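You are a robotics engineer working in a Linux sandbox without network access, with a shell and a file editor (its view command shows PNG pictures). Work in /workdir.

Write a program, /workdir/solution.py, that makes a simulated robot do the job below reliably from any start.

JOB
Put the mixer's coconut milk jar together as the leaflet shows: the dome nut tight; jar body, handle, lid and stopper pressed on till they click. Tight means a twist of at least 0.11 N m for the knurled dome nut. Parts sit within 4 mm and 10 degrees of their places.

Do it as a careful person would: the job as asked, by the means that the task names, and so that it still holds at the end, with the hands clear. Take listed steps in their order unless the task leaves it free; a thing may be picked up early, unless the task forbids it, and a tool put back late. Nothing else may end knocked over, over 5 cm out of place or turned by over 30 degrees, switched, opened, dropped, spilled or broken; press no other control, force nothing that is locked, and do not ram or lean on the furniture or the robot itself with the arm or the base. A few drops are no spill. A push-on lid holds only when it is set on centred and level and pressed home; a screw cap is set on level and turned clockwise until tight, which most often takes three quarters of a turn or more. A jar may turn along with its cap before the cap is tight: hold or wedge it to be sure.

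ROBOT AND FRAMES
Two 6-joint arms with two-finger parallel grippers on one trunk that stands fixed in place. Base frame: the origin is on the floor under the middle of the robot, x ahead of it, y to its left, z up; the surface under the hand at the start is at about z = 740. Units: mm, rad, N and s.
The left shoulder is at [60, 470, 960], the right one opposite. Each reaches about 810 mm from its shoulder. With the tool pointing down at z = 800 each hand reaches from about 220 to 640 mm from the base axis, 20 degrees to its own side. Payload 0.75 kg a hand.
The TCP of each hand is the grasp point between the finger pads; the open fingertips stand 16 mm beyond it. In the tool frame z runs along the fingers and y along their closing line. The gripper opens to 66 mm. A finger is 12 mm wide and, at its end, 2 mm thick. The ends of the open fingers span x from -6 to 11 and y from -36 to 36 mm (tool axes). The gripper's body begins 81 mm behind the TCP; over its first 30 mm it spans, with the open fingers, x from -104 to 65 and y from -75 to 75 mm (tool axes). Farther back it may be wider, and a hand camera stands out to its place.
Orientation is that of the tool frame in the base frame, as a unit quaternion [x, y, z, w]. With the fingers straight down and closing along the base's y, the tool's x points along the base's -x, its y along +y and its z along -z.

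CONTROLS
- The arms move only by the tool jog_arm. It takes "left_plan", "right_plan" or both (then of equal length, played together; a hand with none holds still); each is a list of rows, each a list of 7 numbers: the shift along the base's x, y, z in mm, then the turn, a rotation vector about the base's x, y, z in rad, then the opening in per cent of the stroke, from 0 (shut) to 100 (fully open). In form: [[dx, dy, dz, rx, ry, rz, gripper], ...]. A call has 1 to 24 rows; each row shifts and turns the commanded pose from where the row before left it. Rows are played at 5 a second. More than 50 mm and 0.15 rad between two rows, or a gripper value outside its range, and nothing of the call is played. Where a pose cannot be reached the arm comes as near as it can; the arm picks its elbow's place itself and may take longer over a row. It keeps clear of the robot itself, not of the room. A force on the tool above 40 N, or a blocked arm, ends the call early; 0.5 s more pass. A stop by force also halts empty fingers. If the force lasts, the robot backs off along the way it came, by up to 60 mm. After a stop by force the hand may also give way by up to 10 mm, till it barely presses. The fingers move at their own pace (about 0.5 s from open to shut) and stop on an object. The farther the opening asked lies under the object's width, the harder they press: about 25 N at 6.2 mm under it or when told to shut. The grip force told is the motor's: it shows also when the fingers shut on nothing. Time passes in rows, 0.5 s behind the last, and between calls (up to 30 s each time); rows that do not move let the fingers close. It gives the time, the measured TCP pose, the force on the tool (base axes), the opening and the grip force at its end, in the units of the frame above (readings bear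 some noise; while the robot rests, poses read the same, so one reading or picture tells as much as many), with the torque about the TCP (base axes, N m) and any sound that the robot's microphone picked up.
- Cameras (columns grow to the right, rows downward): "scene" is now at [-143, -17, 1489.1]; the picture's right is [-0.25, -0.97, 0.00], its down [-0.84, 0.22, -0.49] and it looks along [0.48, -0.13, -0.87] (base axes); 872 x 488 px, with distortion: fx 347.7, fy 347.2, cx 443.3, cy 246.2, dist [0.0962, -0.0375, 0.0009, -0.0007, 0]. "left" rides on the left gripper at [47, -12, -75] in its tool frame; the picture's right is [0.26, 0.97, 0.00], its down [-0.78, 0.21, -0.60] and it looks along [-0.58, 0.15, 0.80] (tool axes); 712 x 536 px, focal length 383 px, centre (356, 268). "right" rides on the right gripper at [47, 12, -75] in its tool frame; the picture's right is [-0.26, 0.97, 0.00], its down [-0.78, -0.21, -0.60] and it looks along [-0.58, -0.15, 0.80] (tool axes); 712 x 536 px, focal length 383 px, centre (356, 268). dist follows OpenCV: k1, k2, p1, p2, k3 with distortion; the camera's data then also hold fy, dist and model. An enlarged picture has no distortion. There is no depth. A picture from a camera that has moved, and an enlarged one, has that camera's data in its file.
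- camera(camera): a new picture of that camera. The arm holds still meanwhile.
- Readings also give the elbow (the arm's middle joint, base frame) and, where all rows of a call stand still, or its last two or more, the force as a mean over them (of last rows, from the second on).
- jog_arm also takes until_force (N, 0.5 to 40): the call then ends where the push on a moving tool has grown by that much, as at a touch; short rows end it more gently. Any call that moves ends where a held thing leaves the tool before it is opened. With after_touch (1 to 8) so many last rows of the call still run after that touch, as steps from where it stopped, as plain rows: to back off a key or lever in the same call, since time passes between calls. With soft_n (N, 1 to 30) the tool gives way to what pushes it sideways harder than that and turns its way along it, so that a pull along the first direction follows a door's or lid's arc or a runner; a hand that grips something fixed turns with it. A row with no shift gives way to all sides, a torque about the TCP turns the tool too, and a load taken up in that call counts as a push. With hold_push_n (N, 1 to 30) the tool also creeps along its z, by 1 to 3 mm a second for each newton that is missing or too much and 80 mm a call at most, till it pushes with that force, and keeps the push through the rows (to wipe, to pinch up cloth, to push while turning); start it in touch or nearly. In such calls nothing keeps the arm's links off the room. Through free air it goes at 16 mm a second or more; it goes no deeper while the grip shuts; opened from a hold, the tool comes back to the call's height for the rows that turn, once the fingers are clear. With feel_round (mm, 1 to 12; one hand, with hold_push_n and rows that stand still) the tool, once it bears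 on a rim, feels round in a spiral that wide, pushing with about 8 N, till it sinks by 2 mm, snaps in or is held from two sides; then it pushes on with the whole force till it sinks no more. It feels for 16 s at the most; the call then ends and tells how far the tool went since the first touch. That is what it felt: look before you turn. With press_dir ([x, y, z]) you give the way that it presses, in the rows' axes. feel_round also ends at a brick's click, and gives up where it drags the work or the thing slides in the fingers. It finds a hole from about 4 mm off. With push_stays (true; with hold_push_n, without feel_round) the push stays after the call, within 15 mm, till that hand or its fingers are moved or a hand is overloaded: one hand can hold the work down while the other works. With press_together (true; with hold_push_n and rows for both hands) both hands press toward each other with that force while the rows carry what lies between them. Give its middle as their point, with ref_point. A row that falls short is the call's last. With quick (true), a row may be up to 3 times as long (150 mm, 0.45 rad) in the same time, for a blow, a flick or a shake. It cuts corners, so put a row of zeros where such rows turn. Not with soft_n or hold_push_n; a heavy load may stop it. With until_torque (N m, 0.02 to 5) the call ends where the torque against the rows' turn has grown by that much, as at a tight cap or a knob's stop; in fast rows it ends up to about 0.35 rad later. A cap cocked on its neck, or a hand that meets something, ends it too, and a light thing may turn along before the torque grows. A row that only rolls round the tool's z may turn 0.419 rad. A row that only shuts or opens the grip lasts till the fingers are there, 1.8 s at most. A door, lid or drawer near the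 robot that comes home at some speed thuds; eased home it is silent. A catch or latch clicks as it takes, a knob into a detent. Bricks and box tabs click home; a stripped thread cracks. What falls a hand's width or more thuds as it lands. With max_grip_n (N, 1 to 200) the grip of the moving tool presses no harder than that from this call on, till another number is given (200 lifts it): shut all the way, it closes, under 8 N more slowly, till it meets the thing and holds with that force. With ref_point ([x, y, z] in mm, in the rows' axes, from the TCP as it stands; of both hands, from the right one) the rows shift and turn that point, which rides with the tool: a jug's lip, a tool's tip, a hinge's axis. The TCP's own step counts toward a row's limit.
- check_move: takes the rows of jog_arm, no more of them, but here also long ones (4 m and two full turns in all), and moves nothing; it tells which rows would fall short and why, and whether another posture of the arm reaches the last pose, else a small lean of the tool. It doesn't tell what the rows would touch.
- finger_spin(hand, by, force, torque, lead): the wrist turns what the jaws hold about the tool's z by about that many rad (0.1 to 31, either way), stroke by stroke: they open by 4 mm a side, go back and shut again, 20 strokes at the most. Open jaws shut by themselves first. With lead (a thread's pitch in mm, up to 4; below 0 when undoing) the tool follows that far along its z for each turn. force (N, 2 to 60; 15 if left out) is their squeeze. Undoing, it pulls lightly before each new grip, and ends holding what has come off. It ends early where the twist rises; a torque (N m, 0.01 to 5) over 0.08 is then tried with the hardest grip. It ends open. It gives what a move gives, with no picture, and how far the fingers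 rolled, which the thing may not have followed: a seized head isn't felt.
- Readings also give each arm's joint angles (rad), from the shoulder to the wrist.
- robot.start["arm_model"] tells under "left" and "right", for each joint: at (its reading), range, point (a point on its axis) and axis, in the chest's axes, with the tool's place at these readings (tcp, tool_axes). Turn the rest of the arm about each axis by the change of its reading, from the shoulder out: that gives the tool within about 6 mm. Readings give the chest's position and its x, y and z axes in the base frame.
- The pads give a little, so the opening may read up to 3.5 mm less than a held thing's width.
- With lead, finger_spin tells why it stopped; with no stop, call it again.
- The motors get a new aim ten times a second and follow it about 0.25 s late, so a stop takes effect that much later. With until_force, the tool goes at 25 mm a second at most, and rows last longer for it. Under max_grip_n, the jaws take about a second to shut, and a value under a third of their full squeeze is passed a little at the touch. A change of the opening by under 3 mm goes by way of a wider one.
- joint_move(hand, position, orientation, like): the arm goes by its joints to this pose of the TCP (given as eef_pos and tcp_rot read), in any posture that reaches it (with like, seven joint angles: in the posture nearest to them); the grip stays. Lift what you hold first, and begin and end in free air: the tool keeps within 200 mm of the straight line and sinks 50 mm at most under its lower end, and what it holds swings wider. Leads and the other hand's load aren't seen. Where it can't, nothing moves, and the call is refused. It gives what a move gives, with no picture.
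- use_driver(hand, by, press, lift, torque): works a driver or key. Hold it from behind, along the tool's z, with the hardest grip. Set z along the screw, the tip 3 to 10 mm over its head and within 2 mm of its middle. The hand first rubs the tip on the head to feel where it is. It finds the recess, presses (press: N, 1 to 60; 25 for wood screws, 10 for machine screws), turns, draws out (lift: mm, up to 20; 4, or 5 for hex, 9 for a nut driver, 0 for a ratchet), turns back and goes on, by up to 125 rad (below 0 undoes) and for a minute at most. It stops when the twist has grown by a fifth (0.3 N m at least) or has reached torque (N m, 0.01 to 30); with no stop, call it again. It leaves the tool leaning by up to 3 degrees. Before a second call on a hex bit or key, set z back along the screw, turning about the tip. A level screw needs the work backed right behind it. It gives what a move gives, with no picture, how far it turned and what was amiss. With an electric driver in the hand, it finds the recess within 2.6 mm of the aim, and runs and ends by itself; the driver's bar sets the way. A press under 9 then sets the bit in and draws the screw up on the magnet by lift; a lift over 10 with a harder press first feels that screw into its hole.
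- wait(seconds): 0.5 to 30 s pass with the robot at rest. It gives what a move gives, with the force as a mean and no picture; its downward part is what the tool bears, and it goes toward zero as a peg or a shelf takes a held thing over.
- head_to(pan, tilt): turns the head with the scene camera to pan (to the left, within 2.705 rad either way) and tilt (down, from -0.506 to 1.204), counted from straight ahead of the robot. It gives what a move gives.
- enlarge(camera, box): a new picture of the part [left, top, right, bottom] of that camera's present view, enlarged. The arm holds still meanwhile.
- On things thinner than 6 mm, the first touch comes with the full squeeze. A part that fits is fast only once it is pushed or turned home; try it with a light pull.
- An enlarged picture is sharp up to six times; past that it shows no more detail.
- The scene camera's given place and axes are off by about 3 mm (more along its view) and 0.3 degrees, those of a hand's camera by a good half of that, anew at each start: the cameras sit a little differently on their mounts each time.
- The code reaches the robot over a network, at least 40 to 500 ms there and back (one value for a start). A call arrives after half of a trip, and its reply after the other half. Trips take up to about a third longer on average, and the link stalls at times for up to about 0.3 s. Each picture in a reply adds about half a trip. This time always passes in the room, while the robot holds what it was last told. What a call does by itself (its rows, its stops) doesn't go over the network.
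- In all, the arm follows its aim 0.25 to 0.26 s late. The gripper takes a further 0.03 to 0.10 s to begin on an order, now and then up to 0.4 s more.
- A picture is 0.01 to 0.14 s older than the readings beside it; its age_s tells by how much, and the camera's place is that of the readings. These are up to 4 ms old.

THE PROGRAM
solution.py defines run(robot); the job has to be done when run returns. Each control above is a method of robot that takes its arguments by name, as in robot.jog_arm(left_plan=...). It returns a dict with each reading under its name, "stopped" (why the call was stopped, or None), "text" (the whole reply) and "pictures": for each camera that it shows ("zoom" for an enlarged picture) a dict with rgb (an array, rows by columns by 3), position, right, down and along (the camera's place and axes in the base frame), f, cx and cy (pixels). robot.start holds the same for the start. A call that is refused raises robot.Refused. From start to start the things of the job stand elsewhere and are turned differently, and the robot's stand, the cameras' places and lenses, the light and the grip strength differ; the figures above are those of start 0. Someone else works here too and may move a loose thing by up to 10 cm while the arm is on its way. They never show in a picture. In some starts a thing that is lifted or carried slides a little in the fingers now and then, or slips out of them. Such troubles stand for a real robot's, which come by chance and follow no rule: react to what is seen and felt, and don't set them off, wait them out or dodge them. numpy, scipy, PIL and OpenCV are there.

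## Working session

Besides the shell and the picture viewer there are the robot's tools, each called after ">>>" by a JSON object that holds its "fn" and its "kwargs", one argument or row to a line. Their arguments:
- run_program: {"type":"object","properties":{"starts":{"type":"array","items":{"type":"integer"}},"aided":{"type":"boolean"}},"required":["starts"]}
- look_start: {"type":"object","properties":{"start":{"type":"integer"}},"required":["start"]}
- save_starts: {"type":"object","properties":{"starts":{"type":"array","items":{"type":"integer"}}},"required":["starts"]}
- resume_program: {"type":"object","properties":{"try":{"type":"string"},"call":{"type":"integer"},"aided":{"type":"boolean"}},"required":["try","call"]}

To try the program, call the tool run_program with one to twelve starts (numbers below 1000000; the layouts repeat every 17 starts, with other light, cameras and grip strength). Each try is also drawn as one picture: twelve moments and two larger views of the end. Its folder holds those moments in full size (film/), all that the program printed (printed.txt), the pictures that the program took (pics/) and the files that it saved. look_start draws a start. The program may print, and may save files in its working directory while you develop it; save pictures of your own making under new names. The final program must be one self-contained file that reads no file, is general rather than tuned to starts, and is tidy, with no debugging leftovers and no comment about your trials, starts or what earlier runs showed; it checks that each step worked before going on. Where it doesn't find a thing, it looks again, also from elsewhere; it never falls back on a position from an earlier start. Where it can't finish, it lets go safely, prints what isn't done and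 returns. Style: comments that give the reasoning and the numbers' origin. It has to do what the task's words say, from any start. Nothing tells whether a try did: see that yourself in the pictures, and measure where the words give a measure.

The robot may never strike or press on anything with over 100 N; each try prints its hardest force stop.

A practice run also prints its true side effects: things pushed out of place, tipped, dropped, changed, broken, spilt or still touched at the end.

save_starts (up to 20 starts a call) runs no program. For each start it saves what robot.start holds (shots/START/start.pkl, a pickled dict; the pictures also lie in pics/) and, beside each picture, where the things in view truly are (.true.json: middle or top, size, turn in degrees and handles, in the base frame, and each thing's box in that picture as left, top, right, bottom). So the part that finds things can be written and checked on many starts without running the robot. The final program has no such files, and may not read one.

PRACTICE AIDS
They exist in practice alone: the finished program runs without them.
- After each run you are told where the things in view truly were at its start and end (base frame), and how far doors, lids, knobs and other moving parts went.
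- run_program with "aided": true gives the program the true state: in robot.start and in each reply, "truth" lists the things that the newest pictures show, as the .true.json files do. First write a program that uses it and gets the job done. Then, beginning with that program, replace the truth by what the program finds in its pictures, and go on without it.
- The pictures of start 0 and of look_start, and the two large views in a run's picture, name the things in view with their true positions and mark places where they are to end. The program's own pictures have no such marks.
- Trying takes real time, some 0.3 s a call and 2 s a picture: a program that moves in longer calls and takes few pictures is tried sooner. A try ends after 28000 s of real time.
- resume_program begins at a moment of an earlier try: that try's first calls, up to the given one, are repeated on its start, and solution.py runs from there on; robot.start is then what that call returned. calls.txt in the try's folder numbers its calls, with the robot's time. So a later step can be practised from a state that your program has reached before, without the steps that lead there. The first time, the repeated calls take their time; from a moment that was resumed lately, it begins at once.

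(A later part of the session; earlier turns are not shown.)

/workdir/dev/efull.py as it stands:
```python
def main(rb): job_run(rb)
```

```bash
cd /workdir/runs; for s in 17 18 31 19; do echo "## $s"; awk '/===== nut/{n++} n>=1' 042_start$s/log.txt | awk '/roll/{r=1} r' | awk '/SETBACK|DONE/{print; exit} {print}' | sed -e 's/TRUE r foot/F/; s/ | me nut/ N/; s/{.force.: /f/' | cut -c1-200 | awk '/^  roll/{printf "%s %s%s tw%s z%s |",$2,$3,"",$(NF>9?5:5),$(7); next} {print}' | sed 's/ rot \[[^]]*\]//' ; done
```

```text
## 17
2.8 f3} tw0.033 z830.1 |-2.7 {} tw0.063 z830.8 |  L78 #309 r 0.4mm 0.3d | foot 0.75/243 0.2mm 0.7d | nut 0.77/180 0.7mm 0.1d off [-0.   0.1  4.3]  F [375, -127, 779] y-100.0 t0 N [375, -127, 822] y175.0 t0
2.8 f3} tw0.070 z830.2 |-2.7 {} tw0.050 z830.6 |  L79 #319 r 0.4mm 0.2d | foot 0.71/235 1.2mm 0.5d | nut 0.71/174 0.5mm 0.1d off [-0.   0.1  3.8]  F [374, -127, 779] y-99.0 t0 N [374, -127, 822] y-138.0 t0
2.8 f3} tw0.030 z829.4 |-2.7 {} tw0.060 z829.8 |  L80 #328 r 0.5mm 0.1d | foot 0.72/240 0.7mm 0.9d | nut 0.71/177 0.7mm 0.1d off [-0.   0.1  3.1]  F [373, -126, 779] y-100.0 t0 N [373, -126, 821] y-93.0 t0
2.8 f3} tw0.051 z828.3 |-2.7 {} tw0.041 z828.5 |  L81 #338 r 0.3mm 0.2d | foot 0.71/242 0.9mm 0.2d | nut 0.76/182 0.6mm 0.1d off [0.  0.1 2.4]  F [373, -125, 779] y-100.0 t0 N [373, -125, 820] y-47.0 t0
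2.8 f10} tw0.080 z827.8 |-2.7 {} tw0.080 z828.2 |  L82 #349 r 0.7mm 0.4d | foot 0.70/225 1.3mm 0.5d | nut 0.77/181 0.8mm 0.1d off [0.1 0.2 1.6]  F [372, -126, 779] y-100.0 t0 N [372, -126, 819] y-2.0 t0
2.8 f10} tw0.052 z826.4 |-2.7 {} tw0.069 z826.4 |  L83 #360 r 0.5mm 0.3d | foot 0.70/240 1.0mm 0.5d | nut 0.71/180 0.6mm 0.0d off [0.1 0.2 1.1]  F [372, -127, 779] y-101.0 t0 N [372, -127, 818] y44.0 t0
2.8 f10} tw0.030 z826.5 |-2.7 {} tw0.079 z826.8 |  L84 #372 r 0.4mm 0.1d | foot 0.72/228 1.2mm 0.5d | nut 0.68/176 1.0mm 0.1d off [0.1 0.2 0. ]  F [370, -127, 779] y-101.0 t0 N [370, -127, 817] y89.0 t0
2.8 f10} tw0.320 z827.4 |-2.7 {} tw0.059 z827.7 |  L85 #382 r 0.6mm 0.1d | foot 0.18/209 0.7mm 1.3d | nut 0.12/142 0.1mm 0.0d off [0.1 0.2 0.1]  F [364, -125, 779] y94.0 t0 N [364, -125, 817] y148.0 t0
SETBACK #382 the foot is not where it was @ ['fit_part', 'tighten', 'expect']
## 18
2.8 f3} tw0.080 z830.2 |-2.7 {} tw0.101 z832.3 |  L70 #257 r 0.6mm 0.4d | foot 0.69/255 1.3mm 0.5d | nut 0.77/165 0.9mm 0.1d off [-0.1  0.1  4.1]  F [388, -32, 779] y180.0 t0 N [388, -32, 822] y63.0 t0
2.8 f3} tw0.099 z828.0 |-2.7 {} tw0.071 z831.0 |  L71 #270 r 0.6mm 0.4d | foot 0.67/249 0.6mm 0.1d | nut 0.81/167 1.1mm 0.1d off [-0.1  0.1  3. ]  F [388, -33, 779] y179.0 t0 N [388, -33, 822] y106.0 t0
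2.8 f3} tw0.120 z829.7 |-2.7 {} tw0.060 z831.6 |  L72 #280 r 0.7mm 0.2d | foot 0.68/247 1.4mm 1.8d | nut 0.81/157 0.8mm 0.1d off [-0.1  0.   2.2]  F [387, -34, 779] y178.0 t0 N [387, -34, 821] y143.0 t0
2.8 f3} tw0.064 z830.2 |-2.7 {} tw0.078 z832.6 |  L73 #290 r 0.3mm 0.2d | foot 0.70/246 0.3mm 0.3d | nut 0.77/159 0.9mm 0.1d off [-0.2  0.   1.3]  F [387, -34, 779] y177.0 t0 N [387, -34, 820] y-173.0 t0
2.8 f10} tw0.082 z831.0 |-2.7 {} tw0.040 z836.7 |  L74 #299 r 0.4mm 0.1d | foot 0.68/247 1.1mm 0.2d | nut 0.79/152 1.0mm 0.1d off [-0.3 -0.   0.4]  F [387, -35, 779] y177.0 t0 N [387, -35, 819] y-129.0 t0
2.8 f10} tw0.100 z829.3 |-2.7 {} tw0.070 z831.0 |  L75 #309 r 0.6mm 0.1d | foot 0.68/240 0.4mm 0.2d | nut 0.62/156 0.5mm 0.1d off [-0.3 -0.1 -0.1]  F [386, -35, 779] y177.0 t0 N [386, -35, 818] y-84.0 t0
2.8 f10} tw0.120 z830.1 |-2.7 {} tw0.060 z832.1 |  L76 #319 r 0.4mm 0.1d | foot 0.68/248 0.5mm 0.5d | nut 0.81/150 1.1mm 0.0d off [-0.4 -0.1 -1.2]  F [387, -35, 779] y177.0 t0 N [387, -35, 817] y-39.0 t0
2.8 f10} tw0.316 z826.5 |-2.7 {} tw0.109 z828.2 |  L77 #329 r 1.0mm 0.1d | foot 0.20/237 0.5mm 0.1d | nut 0.11/155 0.0mm 0.0d off [-0.3 -0.1 -1.2]  F [383, -39, 779] y34.0 t0 N [383, -39, 817] y33.0 t0
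SETBACK #329 the foot is not where it was @ ['fit_part', 'tighten', 'expect']
## 31
2.8 f3} tw0.092 z829.0 |-2.7 {} tw0.119 z829.9 |  L64 #246 r 0.7mm 0.2d | foot 0.65/250 0.8mm 0.0d | nut 0.72/177 0.8mm 0.1d off [0.  0.1 4.2]  F [369, -138, 779] y-4.0 t0 N [369, -138, 822] y-109.0 t0
2.8 f3} tw0.102 z828.6 |-2.7 {} tw0.069 z829.2 |  L65 #255 r 0.8mm 0.2d | foot 0.61/246 0.7mm 0.9d | nut 0.70/177 0.6mm 0.0d off [0.  0.  3.7]  F [367, -138, 779] y-5.0 t0 N [367, -138, 822] y-52.0 t0
2.8 f3} tw0.082 z828.0 |-2.7 {} tw0.079 z828.7 |  L66 #265 r 0.9mm 0.2d | foot 0.62/239 1.4mm 1.8d | nut 0.75/175 0.6mm 0.1d off [0.  0.  3.1]  F [366, -138, 779] y-7.0 t0 N [366, -138, 821] y-4.0 t0
2.8 f3} tw0.098 z826.7 |-2.7 {} tw0.089 z827.5 |  L67 #275 r 1.3mm 0.3d | foot 0.63/234 1.3mm 1.4d | nut 0.77/177 0.8mm 0.1d off [0.  0.  2.2]  F [365, -139, 779] y-8.0 t0 N [365, -139, 820] y41.0 t0
2.8 f10} tw0.123 z824.9 |-2.7 {} tw0.127 z825.9 |  L68 #284 r 0.6mm 0.3d | foot 0.64/242 0.1mm 0.2d | nut 0.74/177 0.8mm 0.1d off [0.  0.1 1.4]  F [365, -138, 779] y-8.0 t0 N [365, -138, 819] y87.0 t0
2.8 f10} tw0.109 z829.1 |-2.7 {} tw0.139 z829.5 |  L69 #295 r 0.5mm 0.2d | foot 0.61/235 0.4mm 0.2d | nut 0.71/175 0.7mm 0.0d off [0.1 0.1 0.7]  F [365, -139, 779] y-8.0 t0 N [365, -139, 818] y132.0 t0
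2.8 f10} tw0.041 z828.3 |-2.7 {} tw0.109 z829.5 |  L70 #307 r 0.3mm 0.2d | foot 0.61/232 0.2mm 0.1d | nut 0.70/172 0.8mm 0.1d off [ 0.1  0.1 -0.1]  F [365, -139, 779] y-8.0 t0 N [365, -139, 817] y176.0 t0
2.8 f10} tw0.258 z823.3 |-2.7 {} tw0.059 z823.7 |  L71 #318 r 0.5mm 0.2d | foot 0.15/205 0.1mm 0.1d | nut 0.17/209 0.2mm 0.0d off [ 0.1  0.1 -0.2]  F [357, -140, 779] y-166.0 t0 N [357, -140, 817] y-116.0 t0
SETBACK #318 the foot is not where it was @ ['fit_part', 'tighten', 'expect']
## 19
2.8 f3} tw0.140 z831.4 |-2.7 {} tw0.049 z832.4 |  L112 #440 r 0.8mm 0.1d | foot 0.56/255 1.0mm 1.4d | nut 0.77/155 0.6mm 0.1d off [0.1 0.1 4.4]  F [298, -42, 779] y-128.0 t0 N [298, -42, 822] y-158.0 t0
2.8 f3} tw0.120 z828.3 |-2.7 {} tw0.111 z828.7 |  L113 #450 r 0.8mm 0.1d | foot 0.55/264 0.9mm 0.4d | nut 0.81/157 0.6mm 0.1d off [0.2 0.2 3.8]  F [298, -41, 779] y-128.0 t0 N [298, -41, 821] y-114.0 t0
2.8 f3} tw0.081 z827.9 |-2.7 {} tw0.040 z828.7 |  L114 #461 r 0.8mm 0.3d | foot 0.69/241 0.4mm 1.1d | nut 0.69/160 1.1mm 0.1d off [0.3 0.1 2.7]  F [297, -43, 779] y-128.0 t0 N [297, -43, 821] y-71.0 t0
2.8 f3} tw0.093 z827.7 |-2.7 {} tw0.082 z829.3 |  L115 #471 r 0.9mm 0.3d | foot 0.66/230 1.8mm 1.2d | nut 0.67/152 0.6mm 0.1d off [0.3 0.  2.1]  F [296, -45, 779] y-130.0 t0 N [296, -45, 820] y-34.0 t0
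2.8 f10} tw0.066 z826.7 |-2.7 {} tw0.119 z828.7 |  L116 #481 r 1.0mm 0.4d | foot 0.66/234 1.4mm 1.4d | nut 0.67/148 0.7mm 0.1d off [ 0.3 -0.   1.5]  F [295, -46, 779] y-130.0 t0 N [295, -46, 819] y8.0 t0
2.8 f10} tw0.032 z825.6 |-2.7 {} tw0.067 z828.0 |  L117 #494 r 1.0mm 0.4d | foot 0.67/227 1.4mm 0.4d | nut 0.64/153 0.7mm 0.1d off [ 0.4 -0.   0.8]  F [294, -47, 779] y-129.0 t0 N [294, -47, 818] y52.0 t0
2.8 f10} tw0.102 z830.5 |-2.7 {} tw0.090 z833.6 |  L118 #507 r 0.7mm 0.3d | foot 0.68/224 1.1mm 1.3d | nut 0.64/149 0.8mm 0.0d off [ 0.4  0.  -0. ]  F [293, -47, 779] y-129.0 t0 N [293, -47, 817] y97.0 t0
2.8 f10} tw0.389 z827.7 |-2.7 {} tw0.090 z829.1 |  L119 #517 r 0.9mm 0.6d | foot 0.73/214 2.9mm 0.6d | nut 0.29/153 0.2mm 0.1d off [0.4 0.1 0.2]  F [289, -48, 779] y47.0 t0 N [289, -48, 817] y158.0 t0
  L120 #522 r 0.5mm 0.5d | foot 0.69/511 0.2mm 2.4d | nut 0.64/110 1.2mm 1.3d off [-0.2  0.1 -1.2]  F [289, -48, 779] y47.0 t0 N [289, -48, 817] y158.0 t0
 DONE ((np.float64(0.6361071464731065), np.float64(110.75)), array([-0.16,  0.06, -1.17]), 1.2621974664240059)  F [289, -48, 779] y47.0 t0 N [289, -48, 817] y158.0 t0
```

```bash
cd /workdir/runs; S() { sed -e 's/TRUE r foot/F/; s/ TRUE / T /' | grep -v "^\[cp" | cut -c1-215; }; echo "## 20"; awk '/SETBACK/{print; exit} {print}' 042_start20/log.txt | S | awk 'NR<=12 || /=====/{p=1} p' | sed -n '1,12p;24,60p'; echo "## 19"; awk '/===== nut/{n++} n>=1' 042_start19/log.txt | awk '/roll/{exit} {print}' | S | grep -v SURVEY | head -50
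```

```text
## 20
SURVEY L1 #12 foot [ 425. -128.  779.] y90 t0; bush [ 409. -261.  763.] y-95 t0; four-a [ 398. -391.  763.] y-96 t0; spacer [ 474. -266.  763.] y-95 t0; two-ar [ 478. -398.  763.] y-96 t0; nut [ 549. -453.  762.] y0
  L2 #14 r 3.1mm 4.8d | foot 0.81/248 0.5mm 1.5d  
 INSPECT L3 #17 6s foot [ 425. -128.  779.] y91 t0 -> [ 425. -128.  779.] y13 t0 ['0.75 t0', '0.75 t0', '0.76 t0']  F [423, -125, 779] y1.0 t0
 PLAN foot 10.5s cost 7.0 [('r', 225, 0, 0, [301.0, -75.0], [0.0, 0.0, 1.0])]
  L4 #20 r 1.4mm 0.5d | foot 0.59/586 1.3mm 1.1d  
  L5 #22 r 0.7mm 0.1d | foot 0.51/310 0.6mm 0.3d  
  L6 #24 r 0.5mm 0.1d | foot 0.52/234 0.5mm 2.6d  
  L7 #32 r 0.0mm 0.0d | foot 0.59/484 1.6mm 1.5d  
 TOOK w7.2 q [ 0.84  0.63  1.49  0.04  1.04 -0.35] inhand [ 0.5  0.8 -0.7 -0.2 -0.3  0.9] [ 422. -130.  800.] y10 t0  F [420, -125, 801] y1.0 t1
  L8 #35 r 0.4mm 0.2d | foot 0.56/472 0.4mm 0.6d  
  L9 #42 r 1.3mm 0.2d | foot 0.77/238 0.3mm 0.6d  
 INSPECT L10 #45 2s foot [301. -75. 779.] y-1 t0 -> [301. -75. 779.] y32 t0 ['0.73 t1', '0.73 t1', '0.66 t1']  F [297, -70, 779] y-10.0 t0
  L18 #76 r 0.0mm 0.1d | foot 0.56/258 0.2mm 0.1d | bush 0.62/359 0.0mm 0.0d off [-0.8 -0.2 48.8] rot [0.4 0.6 0. ]  F [297, -70, 779] y-10.0 t0 | l bush [295, -72, 829] y-58.0 t0
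  L19 #79 r 0.2mm 0.1d | foot 0.57/279 0.1mm 0.8d | bush 0.58/347 0.1mm 0.3d off [ 1.1 -0.8 37.4] rot [-0.2  0.4  0. ]  F [297, -70, 779] y-10.0 t0 | l bush [297, -72, 817] y-58.0 t1
  L20 #85 r 0.2mm 0.0d | foot 0.55/277 0.3mm 0.6d | bush 0.57/349 0.0mm 0.1d off [-0.3  0.6 37.3] rot [0.2 0.7 0. ]  F [297, -70, 779] y-10.0 t0 | l bush [296, -71, 818] y-58.0 t1
  L21 #91 r 0.0mm 0.0d | foot 0.58/266 0.1mm 1.6d | bush 0.61/358 0.0mm 0.1d off [ 0.7  0.8 37.6] rot [0.2 0.5 0. ]  F [297, -70, 779] y-10.0 t0 | l bush [297, -71, 818] y-58.0 t0
  L22 #94 r 0.1mm 0.1d | foot 0.56/340 0.2mm 1.6d | bush 0.62/323 0.1mm 0.2d off [ 1.   0.2 26.9] rot [0.2 0.3 0. ]  F [297, -70, 779] y-10.0 t0 | l bush [297, -71, 807] y-58.0 t0
  L23 #102 r 0.2mm 0.3d | foot 0.52/649 0.9mm 1.0d | bush 0.69/235 2.6mm 1.1d off [ 0.8  0.5 -2.5] rot [ 0.7 -0.6 -0. ]  F [297, -70, 779] y-10.0 t0 | l bush [297, -71, 778] y-41.0 t0
 DONE ((np.float64(0.6901011956126886), np.float64(235.1499999999996)), array([ 0.85,  0.54, -2.45]), 0.9201559326659605)  F [297, -70, 779] y-10.0 t0 | l bush [297, -71, 778] y-41.0 t0
===== four-armed beater #102 t131
 PLAN four-armed beater 0.4s cost 7.2 [('r', 12, 0, 0, [300.0, -75.0], [0.0, 0.0, 1.0])]
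  L24 #105 r 1.2mm 0.4d | four-a 0.71/261 1.4mm 0.1d  
  L25 #107 r 0.2mm 0.1d | four-a 0.78/79 0.3mm 0.0d  
  L26 #110 r 0.1mm 0.0d | four-a 0.71/84 0.1mm 0.0d  
  L27 #115 r 0.5mm 0.2d | four-a 0.65/270 0.9mm 0.9d  
 TOOK w25.1 q [ 0.22  0.33  2.09  0.05  0.75 -0.41] inhand [-0.   0.  -1.1 -0.4 -0.8 -0.3] [ 398. -389.  788.] y-96 t1  T beater [395, -386, 789] y-96.0 t1
 INSERT q [ 1.02  0.54  1.52  0.03  1.12 -0.3 ]
  L28 #118 r 1.0mm 0.3d | foot 0.57/331 0.5mm 4.3d | four-a 0.81/268 0.1mm 0.5d off [ 0.2  0.  49.1] rot [-0.6 -0.4  4.2]  F [297, -70, 779] y-10.0 t0 | beater [297, -71, 837] y-56.0 t1
  L29 #121 r 0.5mm 0.1d | foot 0.54/327 0.5mm 2.5d | four-a 0.81/261 0.3mm 0.2d off [-1.1 -0.1 40. ] rot [ 0.3 -0.3  2.5]  F [297, -70, 779] y-10.0 t0 | beater [296, -72, 827] y-61.0 t1
  L30 #125 r 0.2mm 0.0d | foot 0.59/323 0.2mm 4.3d | four-a 0.82/261 0.0mm 0.2d off [-0.   0.8 38.8] rot [ 0.4 -0.6  4.1]  F [297, -70, 779] y-10.0 t0 | beater [297, -70, 827] y-63.0 t1
  L31 #129 r 0.1mm 0.0d | foot 0.59/327 0.3mm 0.0d | four-a 0.82/259 0.0mm 0.1d off [-0.5  0.1 39.3] rot [ 0.  -0.5 -0.1]  F [297, -70, 779] y-10.0 t0 | beater [296, -71, 827] y-67.0 t1
  L32 #132 r 0.1mm 0.1d | foot 0.59/323 0.2mm 4.8d | four-a 0.76/242 0.1mm 0.4d off [-0.3 -0.4 29.2] rot [ 0.5 -0.1  5.1]  F [297, -70, 779] y-10.0 t0 | beater [297, -72, 817] y-67.0 t1
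  L33 #135 r 0.2mm 0.0d | foot 0.59/329 0.7mm 2.8d | four-a 0.72/229 0.1mm 0.2d off [ 1.   1.4 20.9] rot [ 0.4 -0.1  2.8]  F [297, -71, 779] y-10.0 t0 | beater [298, -70, 809] y-72.0 t1
  L34 #143 r 1.9mm 0.3d | foot 0.59/719 3.4mm 3.3d | four-a 0.17/183 1.4mm 3.5d off [-0.2 -0.5 -1.3] rot [-0.  -0.3  3.5]  F [299, -67, 779] y-10.0 t0 | beater [300, -67, 808] y-75.0 t2
SETBACK #143 the four-armed beater is not in its seat @ ['fit_part', 'confirm']
## 19
===== nut #228 t261
  L57 #230 r 1.0mm 0.3d | nut 0.17/21 0.4mm 0.0d  
 INSPECT L58 #233 4s nut [ 477. -156.  750.] y0 t0 -> [ 475. -152.  752.] y-101 t90 ['0.35 t91', '0.26 t5', '0.28 t6', '0.28 t6']  T me nut [470, -154, 752] y-4.0 t86
 PLAN nut 1.6s cost 27.2 [('r', 638, 0, 0, [515.0, -231.0], [1.0, 0.0, 0.0]), ('r', 231, 50, 40, [460.0, -300.0], [0.0, 0.0, 1.0]), ('r', 157, 0, 0, [303.0, -44.0], [0.0, 0.0, 1.0])]
  L59 #236 r 0.4mm 0.1d | foot 0.96/12 0.3mm 1.1d | nut 0.16/166 4.8mm 0.7d  
SETBACK #236 the nut is not where it was @ ['fit_part', 'fetch', 'take', 'expect']
===== nut #245 t283
  L61 #247 r 0.9mm 0.3d | nut 0.23/21 0.4mm 0.0d  
 INSPECT L62 #250 4s nut [ 477. -153.  750.] y-0 t0 -> [ 475. -152.  752.] y82 t90 ['0.37 t92', '0.25 t5', '0.28 t7', '0.25 t3']  T me nut [470, -154, 752] y-4.0 t86
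 PLAN nut 2.6s cost 27.2 [('r', 638, 0, 0, [515.0, -231.0], [1.0, 0.0, 0.0]), ('r', 231, 50, 40, [460.0, -300.0], [0.0, 0.0, 1.0]), ('r', 157, 0, 0, [302.0, -44.0], [0.0, 0.0, 1.0])]
  L63 #253 r 0.4mm 0.1d | foot 1.00/12 0.4mm 0.5d | nut 0.17/163 5.2mm 0.8d  
SETBACK #253 the nut is not where it was @ ['fit_part', 'fetch', 'take', 'expect']
===== nut #262 t311
  L65 #264 r 0.8mm 0.2d | nut 0.20/20 0.6mm 0.0d  
 INSPECT L66 #267 3s nut [ 477. -153.  750.] y-0 t0 -> [ 475. -152.  752.] y82 t90 ['0.36 t92', '0.24 t5', '0.27 t7', '0.27 t7']  T me nut [470, -154, 752] y-4.0 t86
 PLAN nut 1.4s cost 27.2 [('r', 638, 0, 0, [515.0, -231.0], [1.0, 0.0, 0.0]), ('r', 231, 50, 40, [460.0, -300.0], [0.0, 0.0, 1.0]), ('r', 157, 0, 0, [302.0, -44.0], [0.0, 0.0, 1.0])]
  L67 #270 r 0.2mm 0.0d | foot 0.99/12 0.0mm 0.4d | nut 0.16/164 5.7mm 0.1d  
SETBACK #270 the nut is not where it was @ ['fit_part', 'fetch', 'take', 'expect']
===== nut #279 t336
  L69 #281 r 0.9mm 0.1d | nut 0.32/21 1.6mm 0.0d  
 INSPECT L70 #284 3s nut [ 476. -152.  750.] y0 t0 -> [ 475. -153.  752.] y84 t90 ['0.36 t92', '0.23 t1', '0.24 t5', '0.26 t6']  T me nut [470, -154, 752] y-4.0 t86
 PLAN nut 1.5s cost 27.2 [('r', 638, 0, 0, [407.0, -130.0], [1.0, 0.0, 0.0]), ('r', 231, 50, 40, [460.0, -300.0], [0.0, 0.0, 1.0]), ('r', 157, 0, 0, [302.0, -44.0], [0.0, 0.0, 1.0])]
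  L71 #287 r 0.2mm 0.1d | foot 1.00/12 0.5mm 0.4d | nut 0.23/164 1.8mm 1.3d  
  L72 #289 r 0.1mm 0.1d | nut 0.31/31 0.7mm 0.3d  
  L73 #292 r 0.3mm 0.0d | nut 0.52/42 0.4mm 0.1d  
  L74 #298 r 0.2mm 0.1d | nut 0.32/177 1.6mm 1.7d  
  L75 #300 r 0.2mm 0.1d | nut 0.36/179 1.2mm 1.8d  
 TOOK w23.4 q [ 0.67  0.8   1.26 -0.04  1.09 -0.85] inhand [-0.5  0.1  0.9 -0.2  0.9 -2.3] [ 476. -152.  776.] y107 t90  T me nut [471, -152, 778] y-4.0 t86
  L76 #303 r 0.1mm 0.1d | nut 0.34/180 0.4mm 1.2d  
  L77 #310 r 0.3mm 0.2d | foot 0.84/71 0.1mm 0.3d | nut 0.36/15 0.4mm 0.0d  
 INSPECT L78 #313 3s nut [ 415. -136.  752.] y150 t90 -> [ 414. -134.  752.] y-31 t90 ['0.30 t87', '0.25 t94', '0.19 t3', '0.21 t99']  T me nut [408, -133, 752] y-119.0 t86
 PLAN nut 1.6s cost 27.2 [('r', 236, 0, 0, [544.0, -245.0], [1.0, 0.0, 0.0]), ('r', 231, 50, 40, [460.0, -300.0], [0.0, 0.0, 1.0]), ('r', 157, 0, 0, [303.0, -44.0], [0.0, 0.0, 1.0])]
  L79 #316 r 0.6mm 0.0d | nut 0.12/136 10.0mm 0.2d  
SETBACK #316 the nut is not where it was @ ['fit_part', 'fetch', 'take', 'expect']
===== nut #325 t393
  L81 #327 r 0.6mm 0.2d | foot 0.94/69 0.2mm 0.5d | nut 0.47/24 0.6mm 0.5d  
 INSPECT L82 #330 2s nut [ 413. -136.  752.] y142 t90 -> [ 413. -136.  752.] y-30 t90 ['0.32 t87', '0.29 t98', '0.17 t7', '0.21 t173']  T me nut [408, -133, 752] y-119.0 t86
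 PLAN nut 1.5s cost 27.2 [('r', 236, 0, 0, [514.0, -170.0], [1.0, 0.0, 0.0]), ('r', 231, 50, 40, [460.0, -300.0], [0.0, 0.0, 1.0]), ('r', 157, 0, 0, [302.0, -44.0], [0.0, 0.0, 1.0])]
  L83 #333 r 0.7mm 0.1d | nut 0.11/137 8.5mm 0.7d  
SETBACK #333 the nut is not where it was @ ['fit_part', 'fetch', 'take', 'expect']
===== nut #342 t417
  L85 #344 r 0.4mm 0.2d | foot 0.92/68 0.1mm 0.5d | nut 0.44/24 0.5mm 0.4d  
 INSPECT L86 #347 3s nut [ 413. -136.  752.] y148 t90 -> [ 414. -138.  750.] y-29 t97 ['0.33 t97', '0.29 t86', '0.21 t8', '0.25 t92']  T me nut [408, -133, 752] y-119.0 t86
 PLAN nut 1.6s cost 27.3 [('r', 638, 7, 0, [515.0, -231.0], [1.0, 0.0, 0.0]), ('r', 231, 50, 40, [460.0, -300.0], [0.0, 0.0, 1.0]), ('r', 157, 0, 0, [302.0, -44.0], [0.0, 0.0, 1.0])]
  L87 #350 r 0.6mm 0.1d | nut 0.30/147 0.3mm 2.7d  
  L88 #352 r 0.2mm 0.0d | nut 0.32/32 0.4mm 0.5d  
  L89 #354 r 0.1mm 0.0d | nut 0.40/42 0.5mm 1.1d  
  L90 #358 r 0.1mm 0.1d | nut 0.26/173 1.4mm 1.0d  
  L91 #360 r 0.1mm 0.0d | nut 0.33/181 0.6mm 1.5d  
 TOOK w23.1 q [0.74 0.72 1.42 0.04 1.06 1.16] inhand [ -2.1  -0.6   1.4  -0.2 -11.8  -0.3] [ 418. -138.  779.] y148 t83  T me nut [410, -133, 782] y-116.0 t86
```

```bash
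cd /workdir/dev; wc -l s*.py harness.py x2.py efull.py; cat mk.sh; ls /workdir/runs | tail -12
```

```text
   113 s10_geom.py
   164 s20_solids.py
    74 s30_kin.py
   260 s40_vision.py
   103 s42_parts.py
   250 s45_scene.py
   175 s50_arm.py
    87 s55_link.py
   330 s60_plan.py
   261 s70_work.py
   281 s80_job.py
    62 sfit.py
     2 sub.py
    48 harness.py
    79 x2.py
     1 efull.py
  2290 total
#!/bin/bash
cd /workdir/dev; cat s[0-9][0-9]_*.py harness.py "$@" > ../solution.py; python3 -m py_compile ../solution.py
036_start31
037_start31
038_start31
039_start31
040_start31
041_start31
042_start17
042_start18
042_start19
042_start20
042_start24
042_start31
```

```bash
cd /workdir/dev; cat s80_job.py
```

```text
# ---------------------------------------------------------------------------
# The job, in the leaflet's order.
# ---------------------------------------------------------------------------
class Step:
    """One part to be fitted: its point tip goes to the point at on the part it sits on.

    catches are the heights over that seat where it may catch on something, each
    with the play it has there; it is let go at the height stop. It fits in so
    many ways round (0: in any). push is where the fingertips press it home, and
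    how far apart they stand for that.
    """

    def __init__(self, name, on, at, catches, ways=0, stop=-1.5, push=None, tip=(0, 0, 0)):
        self.name, self.on, self.catches, self.ways, self.stop, self.push = name, on, catches, ways, stop, push
        self.at, self.tip = np.array(at, float), np.array(tip, float)


def on_spindle(name, height, ways=0):
    """The spindle's stud ends 78 mm over the foot's base and its square shank at 66.3 mm."""
    return Step(name, "foot", (0, 0, height), [(78 - height, 1.4), (66.3 - height, 1.0)], ways)


STEPS = (
    on_spindle("bush", 33.5), on_spindle("four-armed beater", 42.6, 4), on_spindle("spacer", 50.8), on_spindle("two-armed beater", 59, 4),
    # The nut's thread takes 6 mm over its seat.
    Step("nut", "foot", (0, 0, 67), [(11, 1.0)], stop=3.5),
    # No finger fits between the gasket and the foot's wall: it is let go just inside the wall and sinks home.
    Step("gasket", "foot", (0, 0, 30), [(16, 1.2)], stop=12.5),
    Step("sleeve", "foot", (0, 0, 30.8), [(34, 3.0), (7.2, 1.4)]),
    Step("body", "foot", (0, 0, 38), [(91, 3.0), (8, 1.4)], ways=4, stop=0.5),
    Step("handle", "body", (70.4, 0, 67.8), [(17.9, 0.6)], ways=1, stop=2, push=((7, 0, 86), 0), tip=(6, 0, 54.5)),
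    Step("lid", "body", (0, 0, 96.3), [(8.7, 1.4)], stop=1, push=((0, 0, 30), 31)),
    Step("stopper", "lid", (0, 0, 19.6), [(10.4, 1.0)], stop=1, push=((0, 0, 32), 0)),
)
CLICKING = STEPS[-4:]
# Where to aim next, in units of the play, when a part catches.
PECKS = ((0, 0), (0, 0), (1, 0), (-1, 0), (0, 1), (0, -1), (1.4, 1.4), (-1.4, -1.4), (1.4, -1.4), (-1.4, 1.4))


class Job(Handler):
    def __init__(self, robot):
        super().__init__(robot)
        self.foot, self.done = self.scene["foot"], []

    def seat(self, step, yaw=None):
        """A part's pose when fitted, turned by yaw from the part it sits on; by default as near as may be to its present turn."""
        base = self.scene[step.on].world()
        if yaw is None:
            yaw = yaw_of(self.scene[step.name].world()) - yaw_of(base)
            yaw -= wrap(yaw, 2 * np.pi / step.ways) if step.ways else 0
        R = rot(EZ * (yaw_of(base) + yaw))
        return pose(apply(base, step.at) - R @ step.tip, R)

    def seats(self, step):
        ways = step.ways or 24
        return [self.seat(step, 2 * np.pi * k / ways) for k in range(ways)]

    def offset(self, step):
        """Where a part's tip is, from its seat."""
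        return apply(self.scene[step.name].world(), step.tip) - apply(self.scene[step.on].world(), step.at)

    def site_foot(self):
        """The nut needs an upright hand over the foot, and the other hand has to reach it, too. Move it if it stands ill."""
        scene, foot = self.scene, self.foot
        group = scene.group(foot)
        sites, spare = free_sites(scene, 66, group)
        sites = np.vstack([sites, foot.pose[:3, 3]])
        spare = np.r_[spare, np.linalg.norm(Room(scene, group).points[:, :2] - foot.pose[:2, 3], axis=1).min() - 66]
        right, left = (np.linalg.norm((sites - shoulder(side))[:, :2], axis=1) for side in (1, -1))
        # An upright hand works well up to 540 mm from its shoulder; rolling, it sweeps a circle of 120 mm.
        costs = left + 5 * np.maximum(right - 540, 0) + 2 * np.maximum(25 - spare, 0)
        if scene["leaflet"].pose is not None:
            costs += 5 * np.maximum(150 - cKDTree(scene["leaflet"].cloud()[:, :2]).query(sites[:, :2])[0], 0)
        costs[-1] += 200 * (foot.pose[2, 2] < np.cos(2 * DEG)) - 45
        if costs.argmin() < len(sites) - 1 or any(arm.hold and arm.hold.part is foot for arm in self.arms):
            site = sites[costs[:-1].argmin()]
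            self.set_down(self.fetch(foot, lambda: [pose(site, R) for R in turns(EZ, np.arange(24) * 15 * DEG)], fitting=False))
        self.inspect(foot)

    def body_turn_costs(self, step):
        """The body may sit four ways round: what each would cost when the handle is to go on."""
        body, handle = self.scene["body"], self.scene["handle"]
        if handle.pose is None:
            return 0.0
        saved, costs = (body.pose, body.rides_with), []
        for seat in self.seats(step):
            body.pose, body.rides_with = seat, None
            try:
                costs.append(Planner(self.scene, self.arms, handle).plan(self.seats(STEPS[STEPS.index(step) + 1]))[1])
            except Setback:
                costs.append(np.inf)
        body.pose, body.rides_with = saved
        return np.minimum(np.array(costs), 60) - min(*costs, 60)

    def watch(self, arm, step):
        """Look at the held part and where it is to go; tells its height over its seat."""
        self.expect(self.check_hold(arm), self.scene[step.on])
        return self.offset(step)[2]

    def insert(self, arm, step):
        """Lower the held part past each place where it may catch. If it does, lift it and aim again."""
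        part = self.scene[step.name]

        def tool_at(height, aside=(0, 0)):
            return self.tool_for(arm, shifted(self.seat(step), [*aside, height]))

        height = self.watch(arm, step)
        for catch, play in step.catches:
            for number, peck in enumerate(PECKS):
                if number or height > catch + 9:
                    arm.line(tool_at(catch + 6), pace=12)
                    height = self.watch(arm, step)
                for _ in range(2):
                    tip, goal = apply(inv(arm.tool) @ part.world(), step.tip), tool_at(height, play * np.array(peck))
                    if norm((apply(goal, tip) - apply(arm.tool, tip))[:2]) < 0.5 * play:
                        break
                    self.aim(arm, goal, tip, 0.4 * play)
                    height = self.watch(arm, step)
                arm.line(tool_at(max(catch - 7, step.stop), play * np.array(peck)), pace=3, free=False)
                height = self.watch(arm, step)
                if height < catch - 2.5:
                    break
            else:
                raise Setback("the %s catches on its way down" % step.name)
        if height > step.stop + 1.5:
            arm.line(tool_at(step.stop), pace=5, free=False)

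    def press_home(self, arm):
        """Bear down harder and harder till a catch is heard to take, or to give. They take at 5 to 15 N."""
        # The body's rim and the handle lie outside the base they stand on, and a push
        # straight down would tip them. It leans towards the jar's axis, by up to 1 in 3.
        inward = (self.foot.world()[:3, 3] - apply(arm.tool, PAD)) * [1, 1, 0]
        way, force, heard = inward / max(3 * norm(inward), 150) - EZ, 0, len(self.link.catches)
        while force < 24 and len(self.link.catches) == heard:
            force += 4
            arm.press(way, force - 4, force)
        arm.press(way, force, 1)

    def push_home(self, step):
        """Press a part home with the fingertips alone, since a grip can pry it loose again; gives the arm that did it."""
        part, (spot, opening) = self.scene[step.name], step.push
        arm, q = upright_over(self.scene, self.arms, apply(part.world(), spot) + EZ * 25, opening)
        arm.opening, R = opening, forward(arm.side, q)[:3, :3]

        def above(height):
            return pose(apply(part.world(), spot) + EZ * height - R @ PAD, R)

        self.travel(arm, raised(arm.side, q, 30))
        self.expect(self.look(arm, close=part, head=True), part)
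        arm.line(above(12))
        self.expect(self.look(arm), part)
        self.aim(arm, above(12), PAD, 1.0)
        arm.line(above(0), pace=4, free=False)
        self.press_home(arm)
        self.back_off(arm)
        return arm

    def tighten(self, arm, step):
        """Run the nut down, nearly a turn with each grip, till the twist has risen and the pads slip on it."""
        nut, move, idle = self.scene["nut"], arm.hold, []
        for stroke in range(14):
            # Bearing down with 10 N keeps the foot from turning along; the first 4 strokes cannot reach the seat.
            push = 3 if stroke < 4 else 10
            arm.roll(2.8 * arm.side, force=push)
            twist = -arm.torque @ arm.tool[:3, 2]
            arm.follow([arm.q], free=False)
            if arm.hold is not None:
                self.attach(step, shifted(self.seat(step), EZ * 5))
                nut.spread, arm.hold = spread((0.3, 0.3, 1), 0.5), None
            arm.grip(move.width + 14)
            arm.roll(-2.9 * arm.side)
            arm.roll(-2.7 * arm.side)
            idle.append(-arm.torque @ arm.tool[:3, 2])
            self.expect(self.look(arm, close=nut), self.foot)
            self.strokes = (twist, idle[-1], self.offset(step)[2])
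            if push == 10 and twist - np.median(idle) > 0.14:
                return self.back_off(arm)
            R = turn_between(arm.tool[:3, 2], -EZ) @ arm.tool[:3, :3]
            pad = np.array([0.5, 0, PAD[2]])
            self.aim(arm, pose(apply(self.foot.world(), step.at + EZ * 6) - R @ pad, R), pad, 1.0)
            arm.grip(0)
        raise Setback("the nut does not come tight")

    def attach(self, step, at):
        part = self.scene[step.name]
        part.pose, part.rides_with, part.spread = at, None, spread(0.7, 1)
        part.ride_with(self.foot)

    def confirm(self, arm, step, high=0.0):
        """Measure where a part has come to rest: it must be in its seat, or at most high mm over it."""
        part = self.scene[step.name]
        self.attach(step, shifted(self.seat(step), EZ * high / 2))
        part.spread = spread((1.5, 1.5, 4), 4)
        shares = self.look(arm, close=part, head=True)
        miss, tilt = self.offset(step), angle_between(part.world()[:3, 2], EZ)
        miss[2] -= np.clip(miss[2], 0, high)
        self.last = (shares.get(part), miss, tilt / DEG)
        if shares.get(part, (0, 0))[0] < 0.7 * part.least_share or norm(miss) > 3.5 or tilt > 7 * DEG:
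            raise Setback("the %s is not in its seat" % step.name)
        part.spread = spread(0.7, 1)

    def fit_part(self, step):
        part, catches = self.scene[step.name], self.link.catches
        if self.foot.pose is None:
            self.inspect(self.foot)
        costs = self.body_turn_costs(step) if step.name == "body" else 0.0
        arm, heard = self.fetch(part, lambda: self.seats(step), costs).arm, len(catches)
        try:
            self.insert(arm, step)
            if step.name == "nut":
                self.tighten(arm, step)
            else:
                if step.name == "body" and sum(catches) < 1:
                    self.press_home(arm)
                self.let_go(arm)
            if step.push:
                self.confirm(arm, step, high=4)
                # A catch lower down that has come loose is pressed home again along with this one.
                for _ in range(3):
                    if sum(catches) <= CLICKING.index(step):
                        arm = self.push_home(step)
            if step in CLICKING and (1 not in catches[heard:] or step.name == "body" and sum(catches) < 1):
                raise Setback("the %s does not click home" % step.name)
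            self.confirm(arm, step)
        except Setback:
            # What has clicked home must stay: to take it again would lift the whole jar.
            if part.rides_with is self.foot and sum(catches[heard:]) > 0:
                return self.recover()
            if part.rides_with is self.foot:
                part.ride_with(None)
            raise

    def attempt(self, action, *arguments):
        """Carry out an action; after a setback, see anew what lies where and try again, up to five times."""
        for number in range(6):
            try:
                if number:
                    self.recover()
                return action(*arguments)
            except (Setback, np.linalg.LinAlgError) as setback:
                print(setback)
        raise Setback("too many setbacks")

    def work(self):
        self.attempt(self.survey)
        self.attempt(self.site_foot)
        for step in STEPS:
            self.attempt(self.fit_part, step)
            self.done.append(step)
        # A push on the stopper reaches every catch but the handle's.
        for step in (CLICKING[3], CLICKING[1]):
            if sum(self.link.catches) < len(CLICKING):
                self.attempt(self.push_home, step)

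    def withdraw(self):
        """Set down whatever a hand still holds, and take both hands away."""
        for arm in self.arms:
            if arm.hold is not None:
                part = arm.hold.part
                goals = np.concatenate(Planner(self.scene, self.arms, part).rests())
                self.set_down(self.fetch(part, lambda: goals, fitting=False))
        for arm in self.arms:
            self.park(arm)


def run(robot):
    job = Job(robot)
    for stage in (job.work, lambda: job.attempt(job.withdraw)):
        try:
            stage()
        except Setback as setback:
            print("Giving up:", setback)
    missing = [step.name for step in STEPS if step not in job.done]
    if missing:
        print("Not done: these parts are not fitted:", ", ".join(missing))
    elif sum(job.link.catches) < len(CLICKING):
        print("Not done: a catch has come loose and does not take again.")
    else:
        print("The jar is put together.")
```

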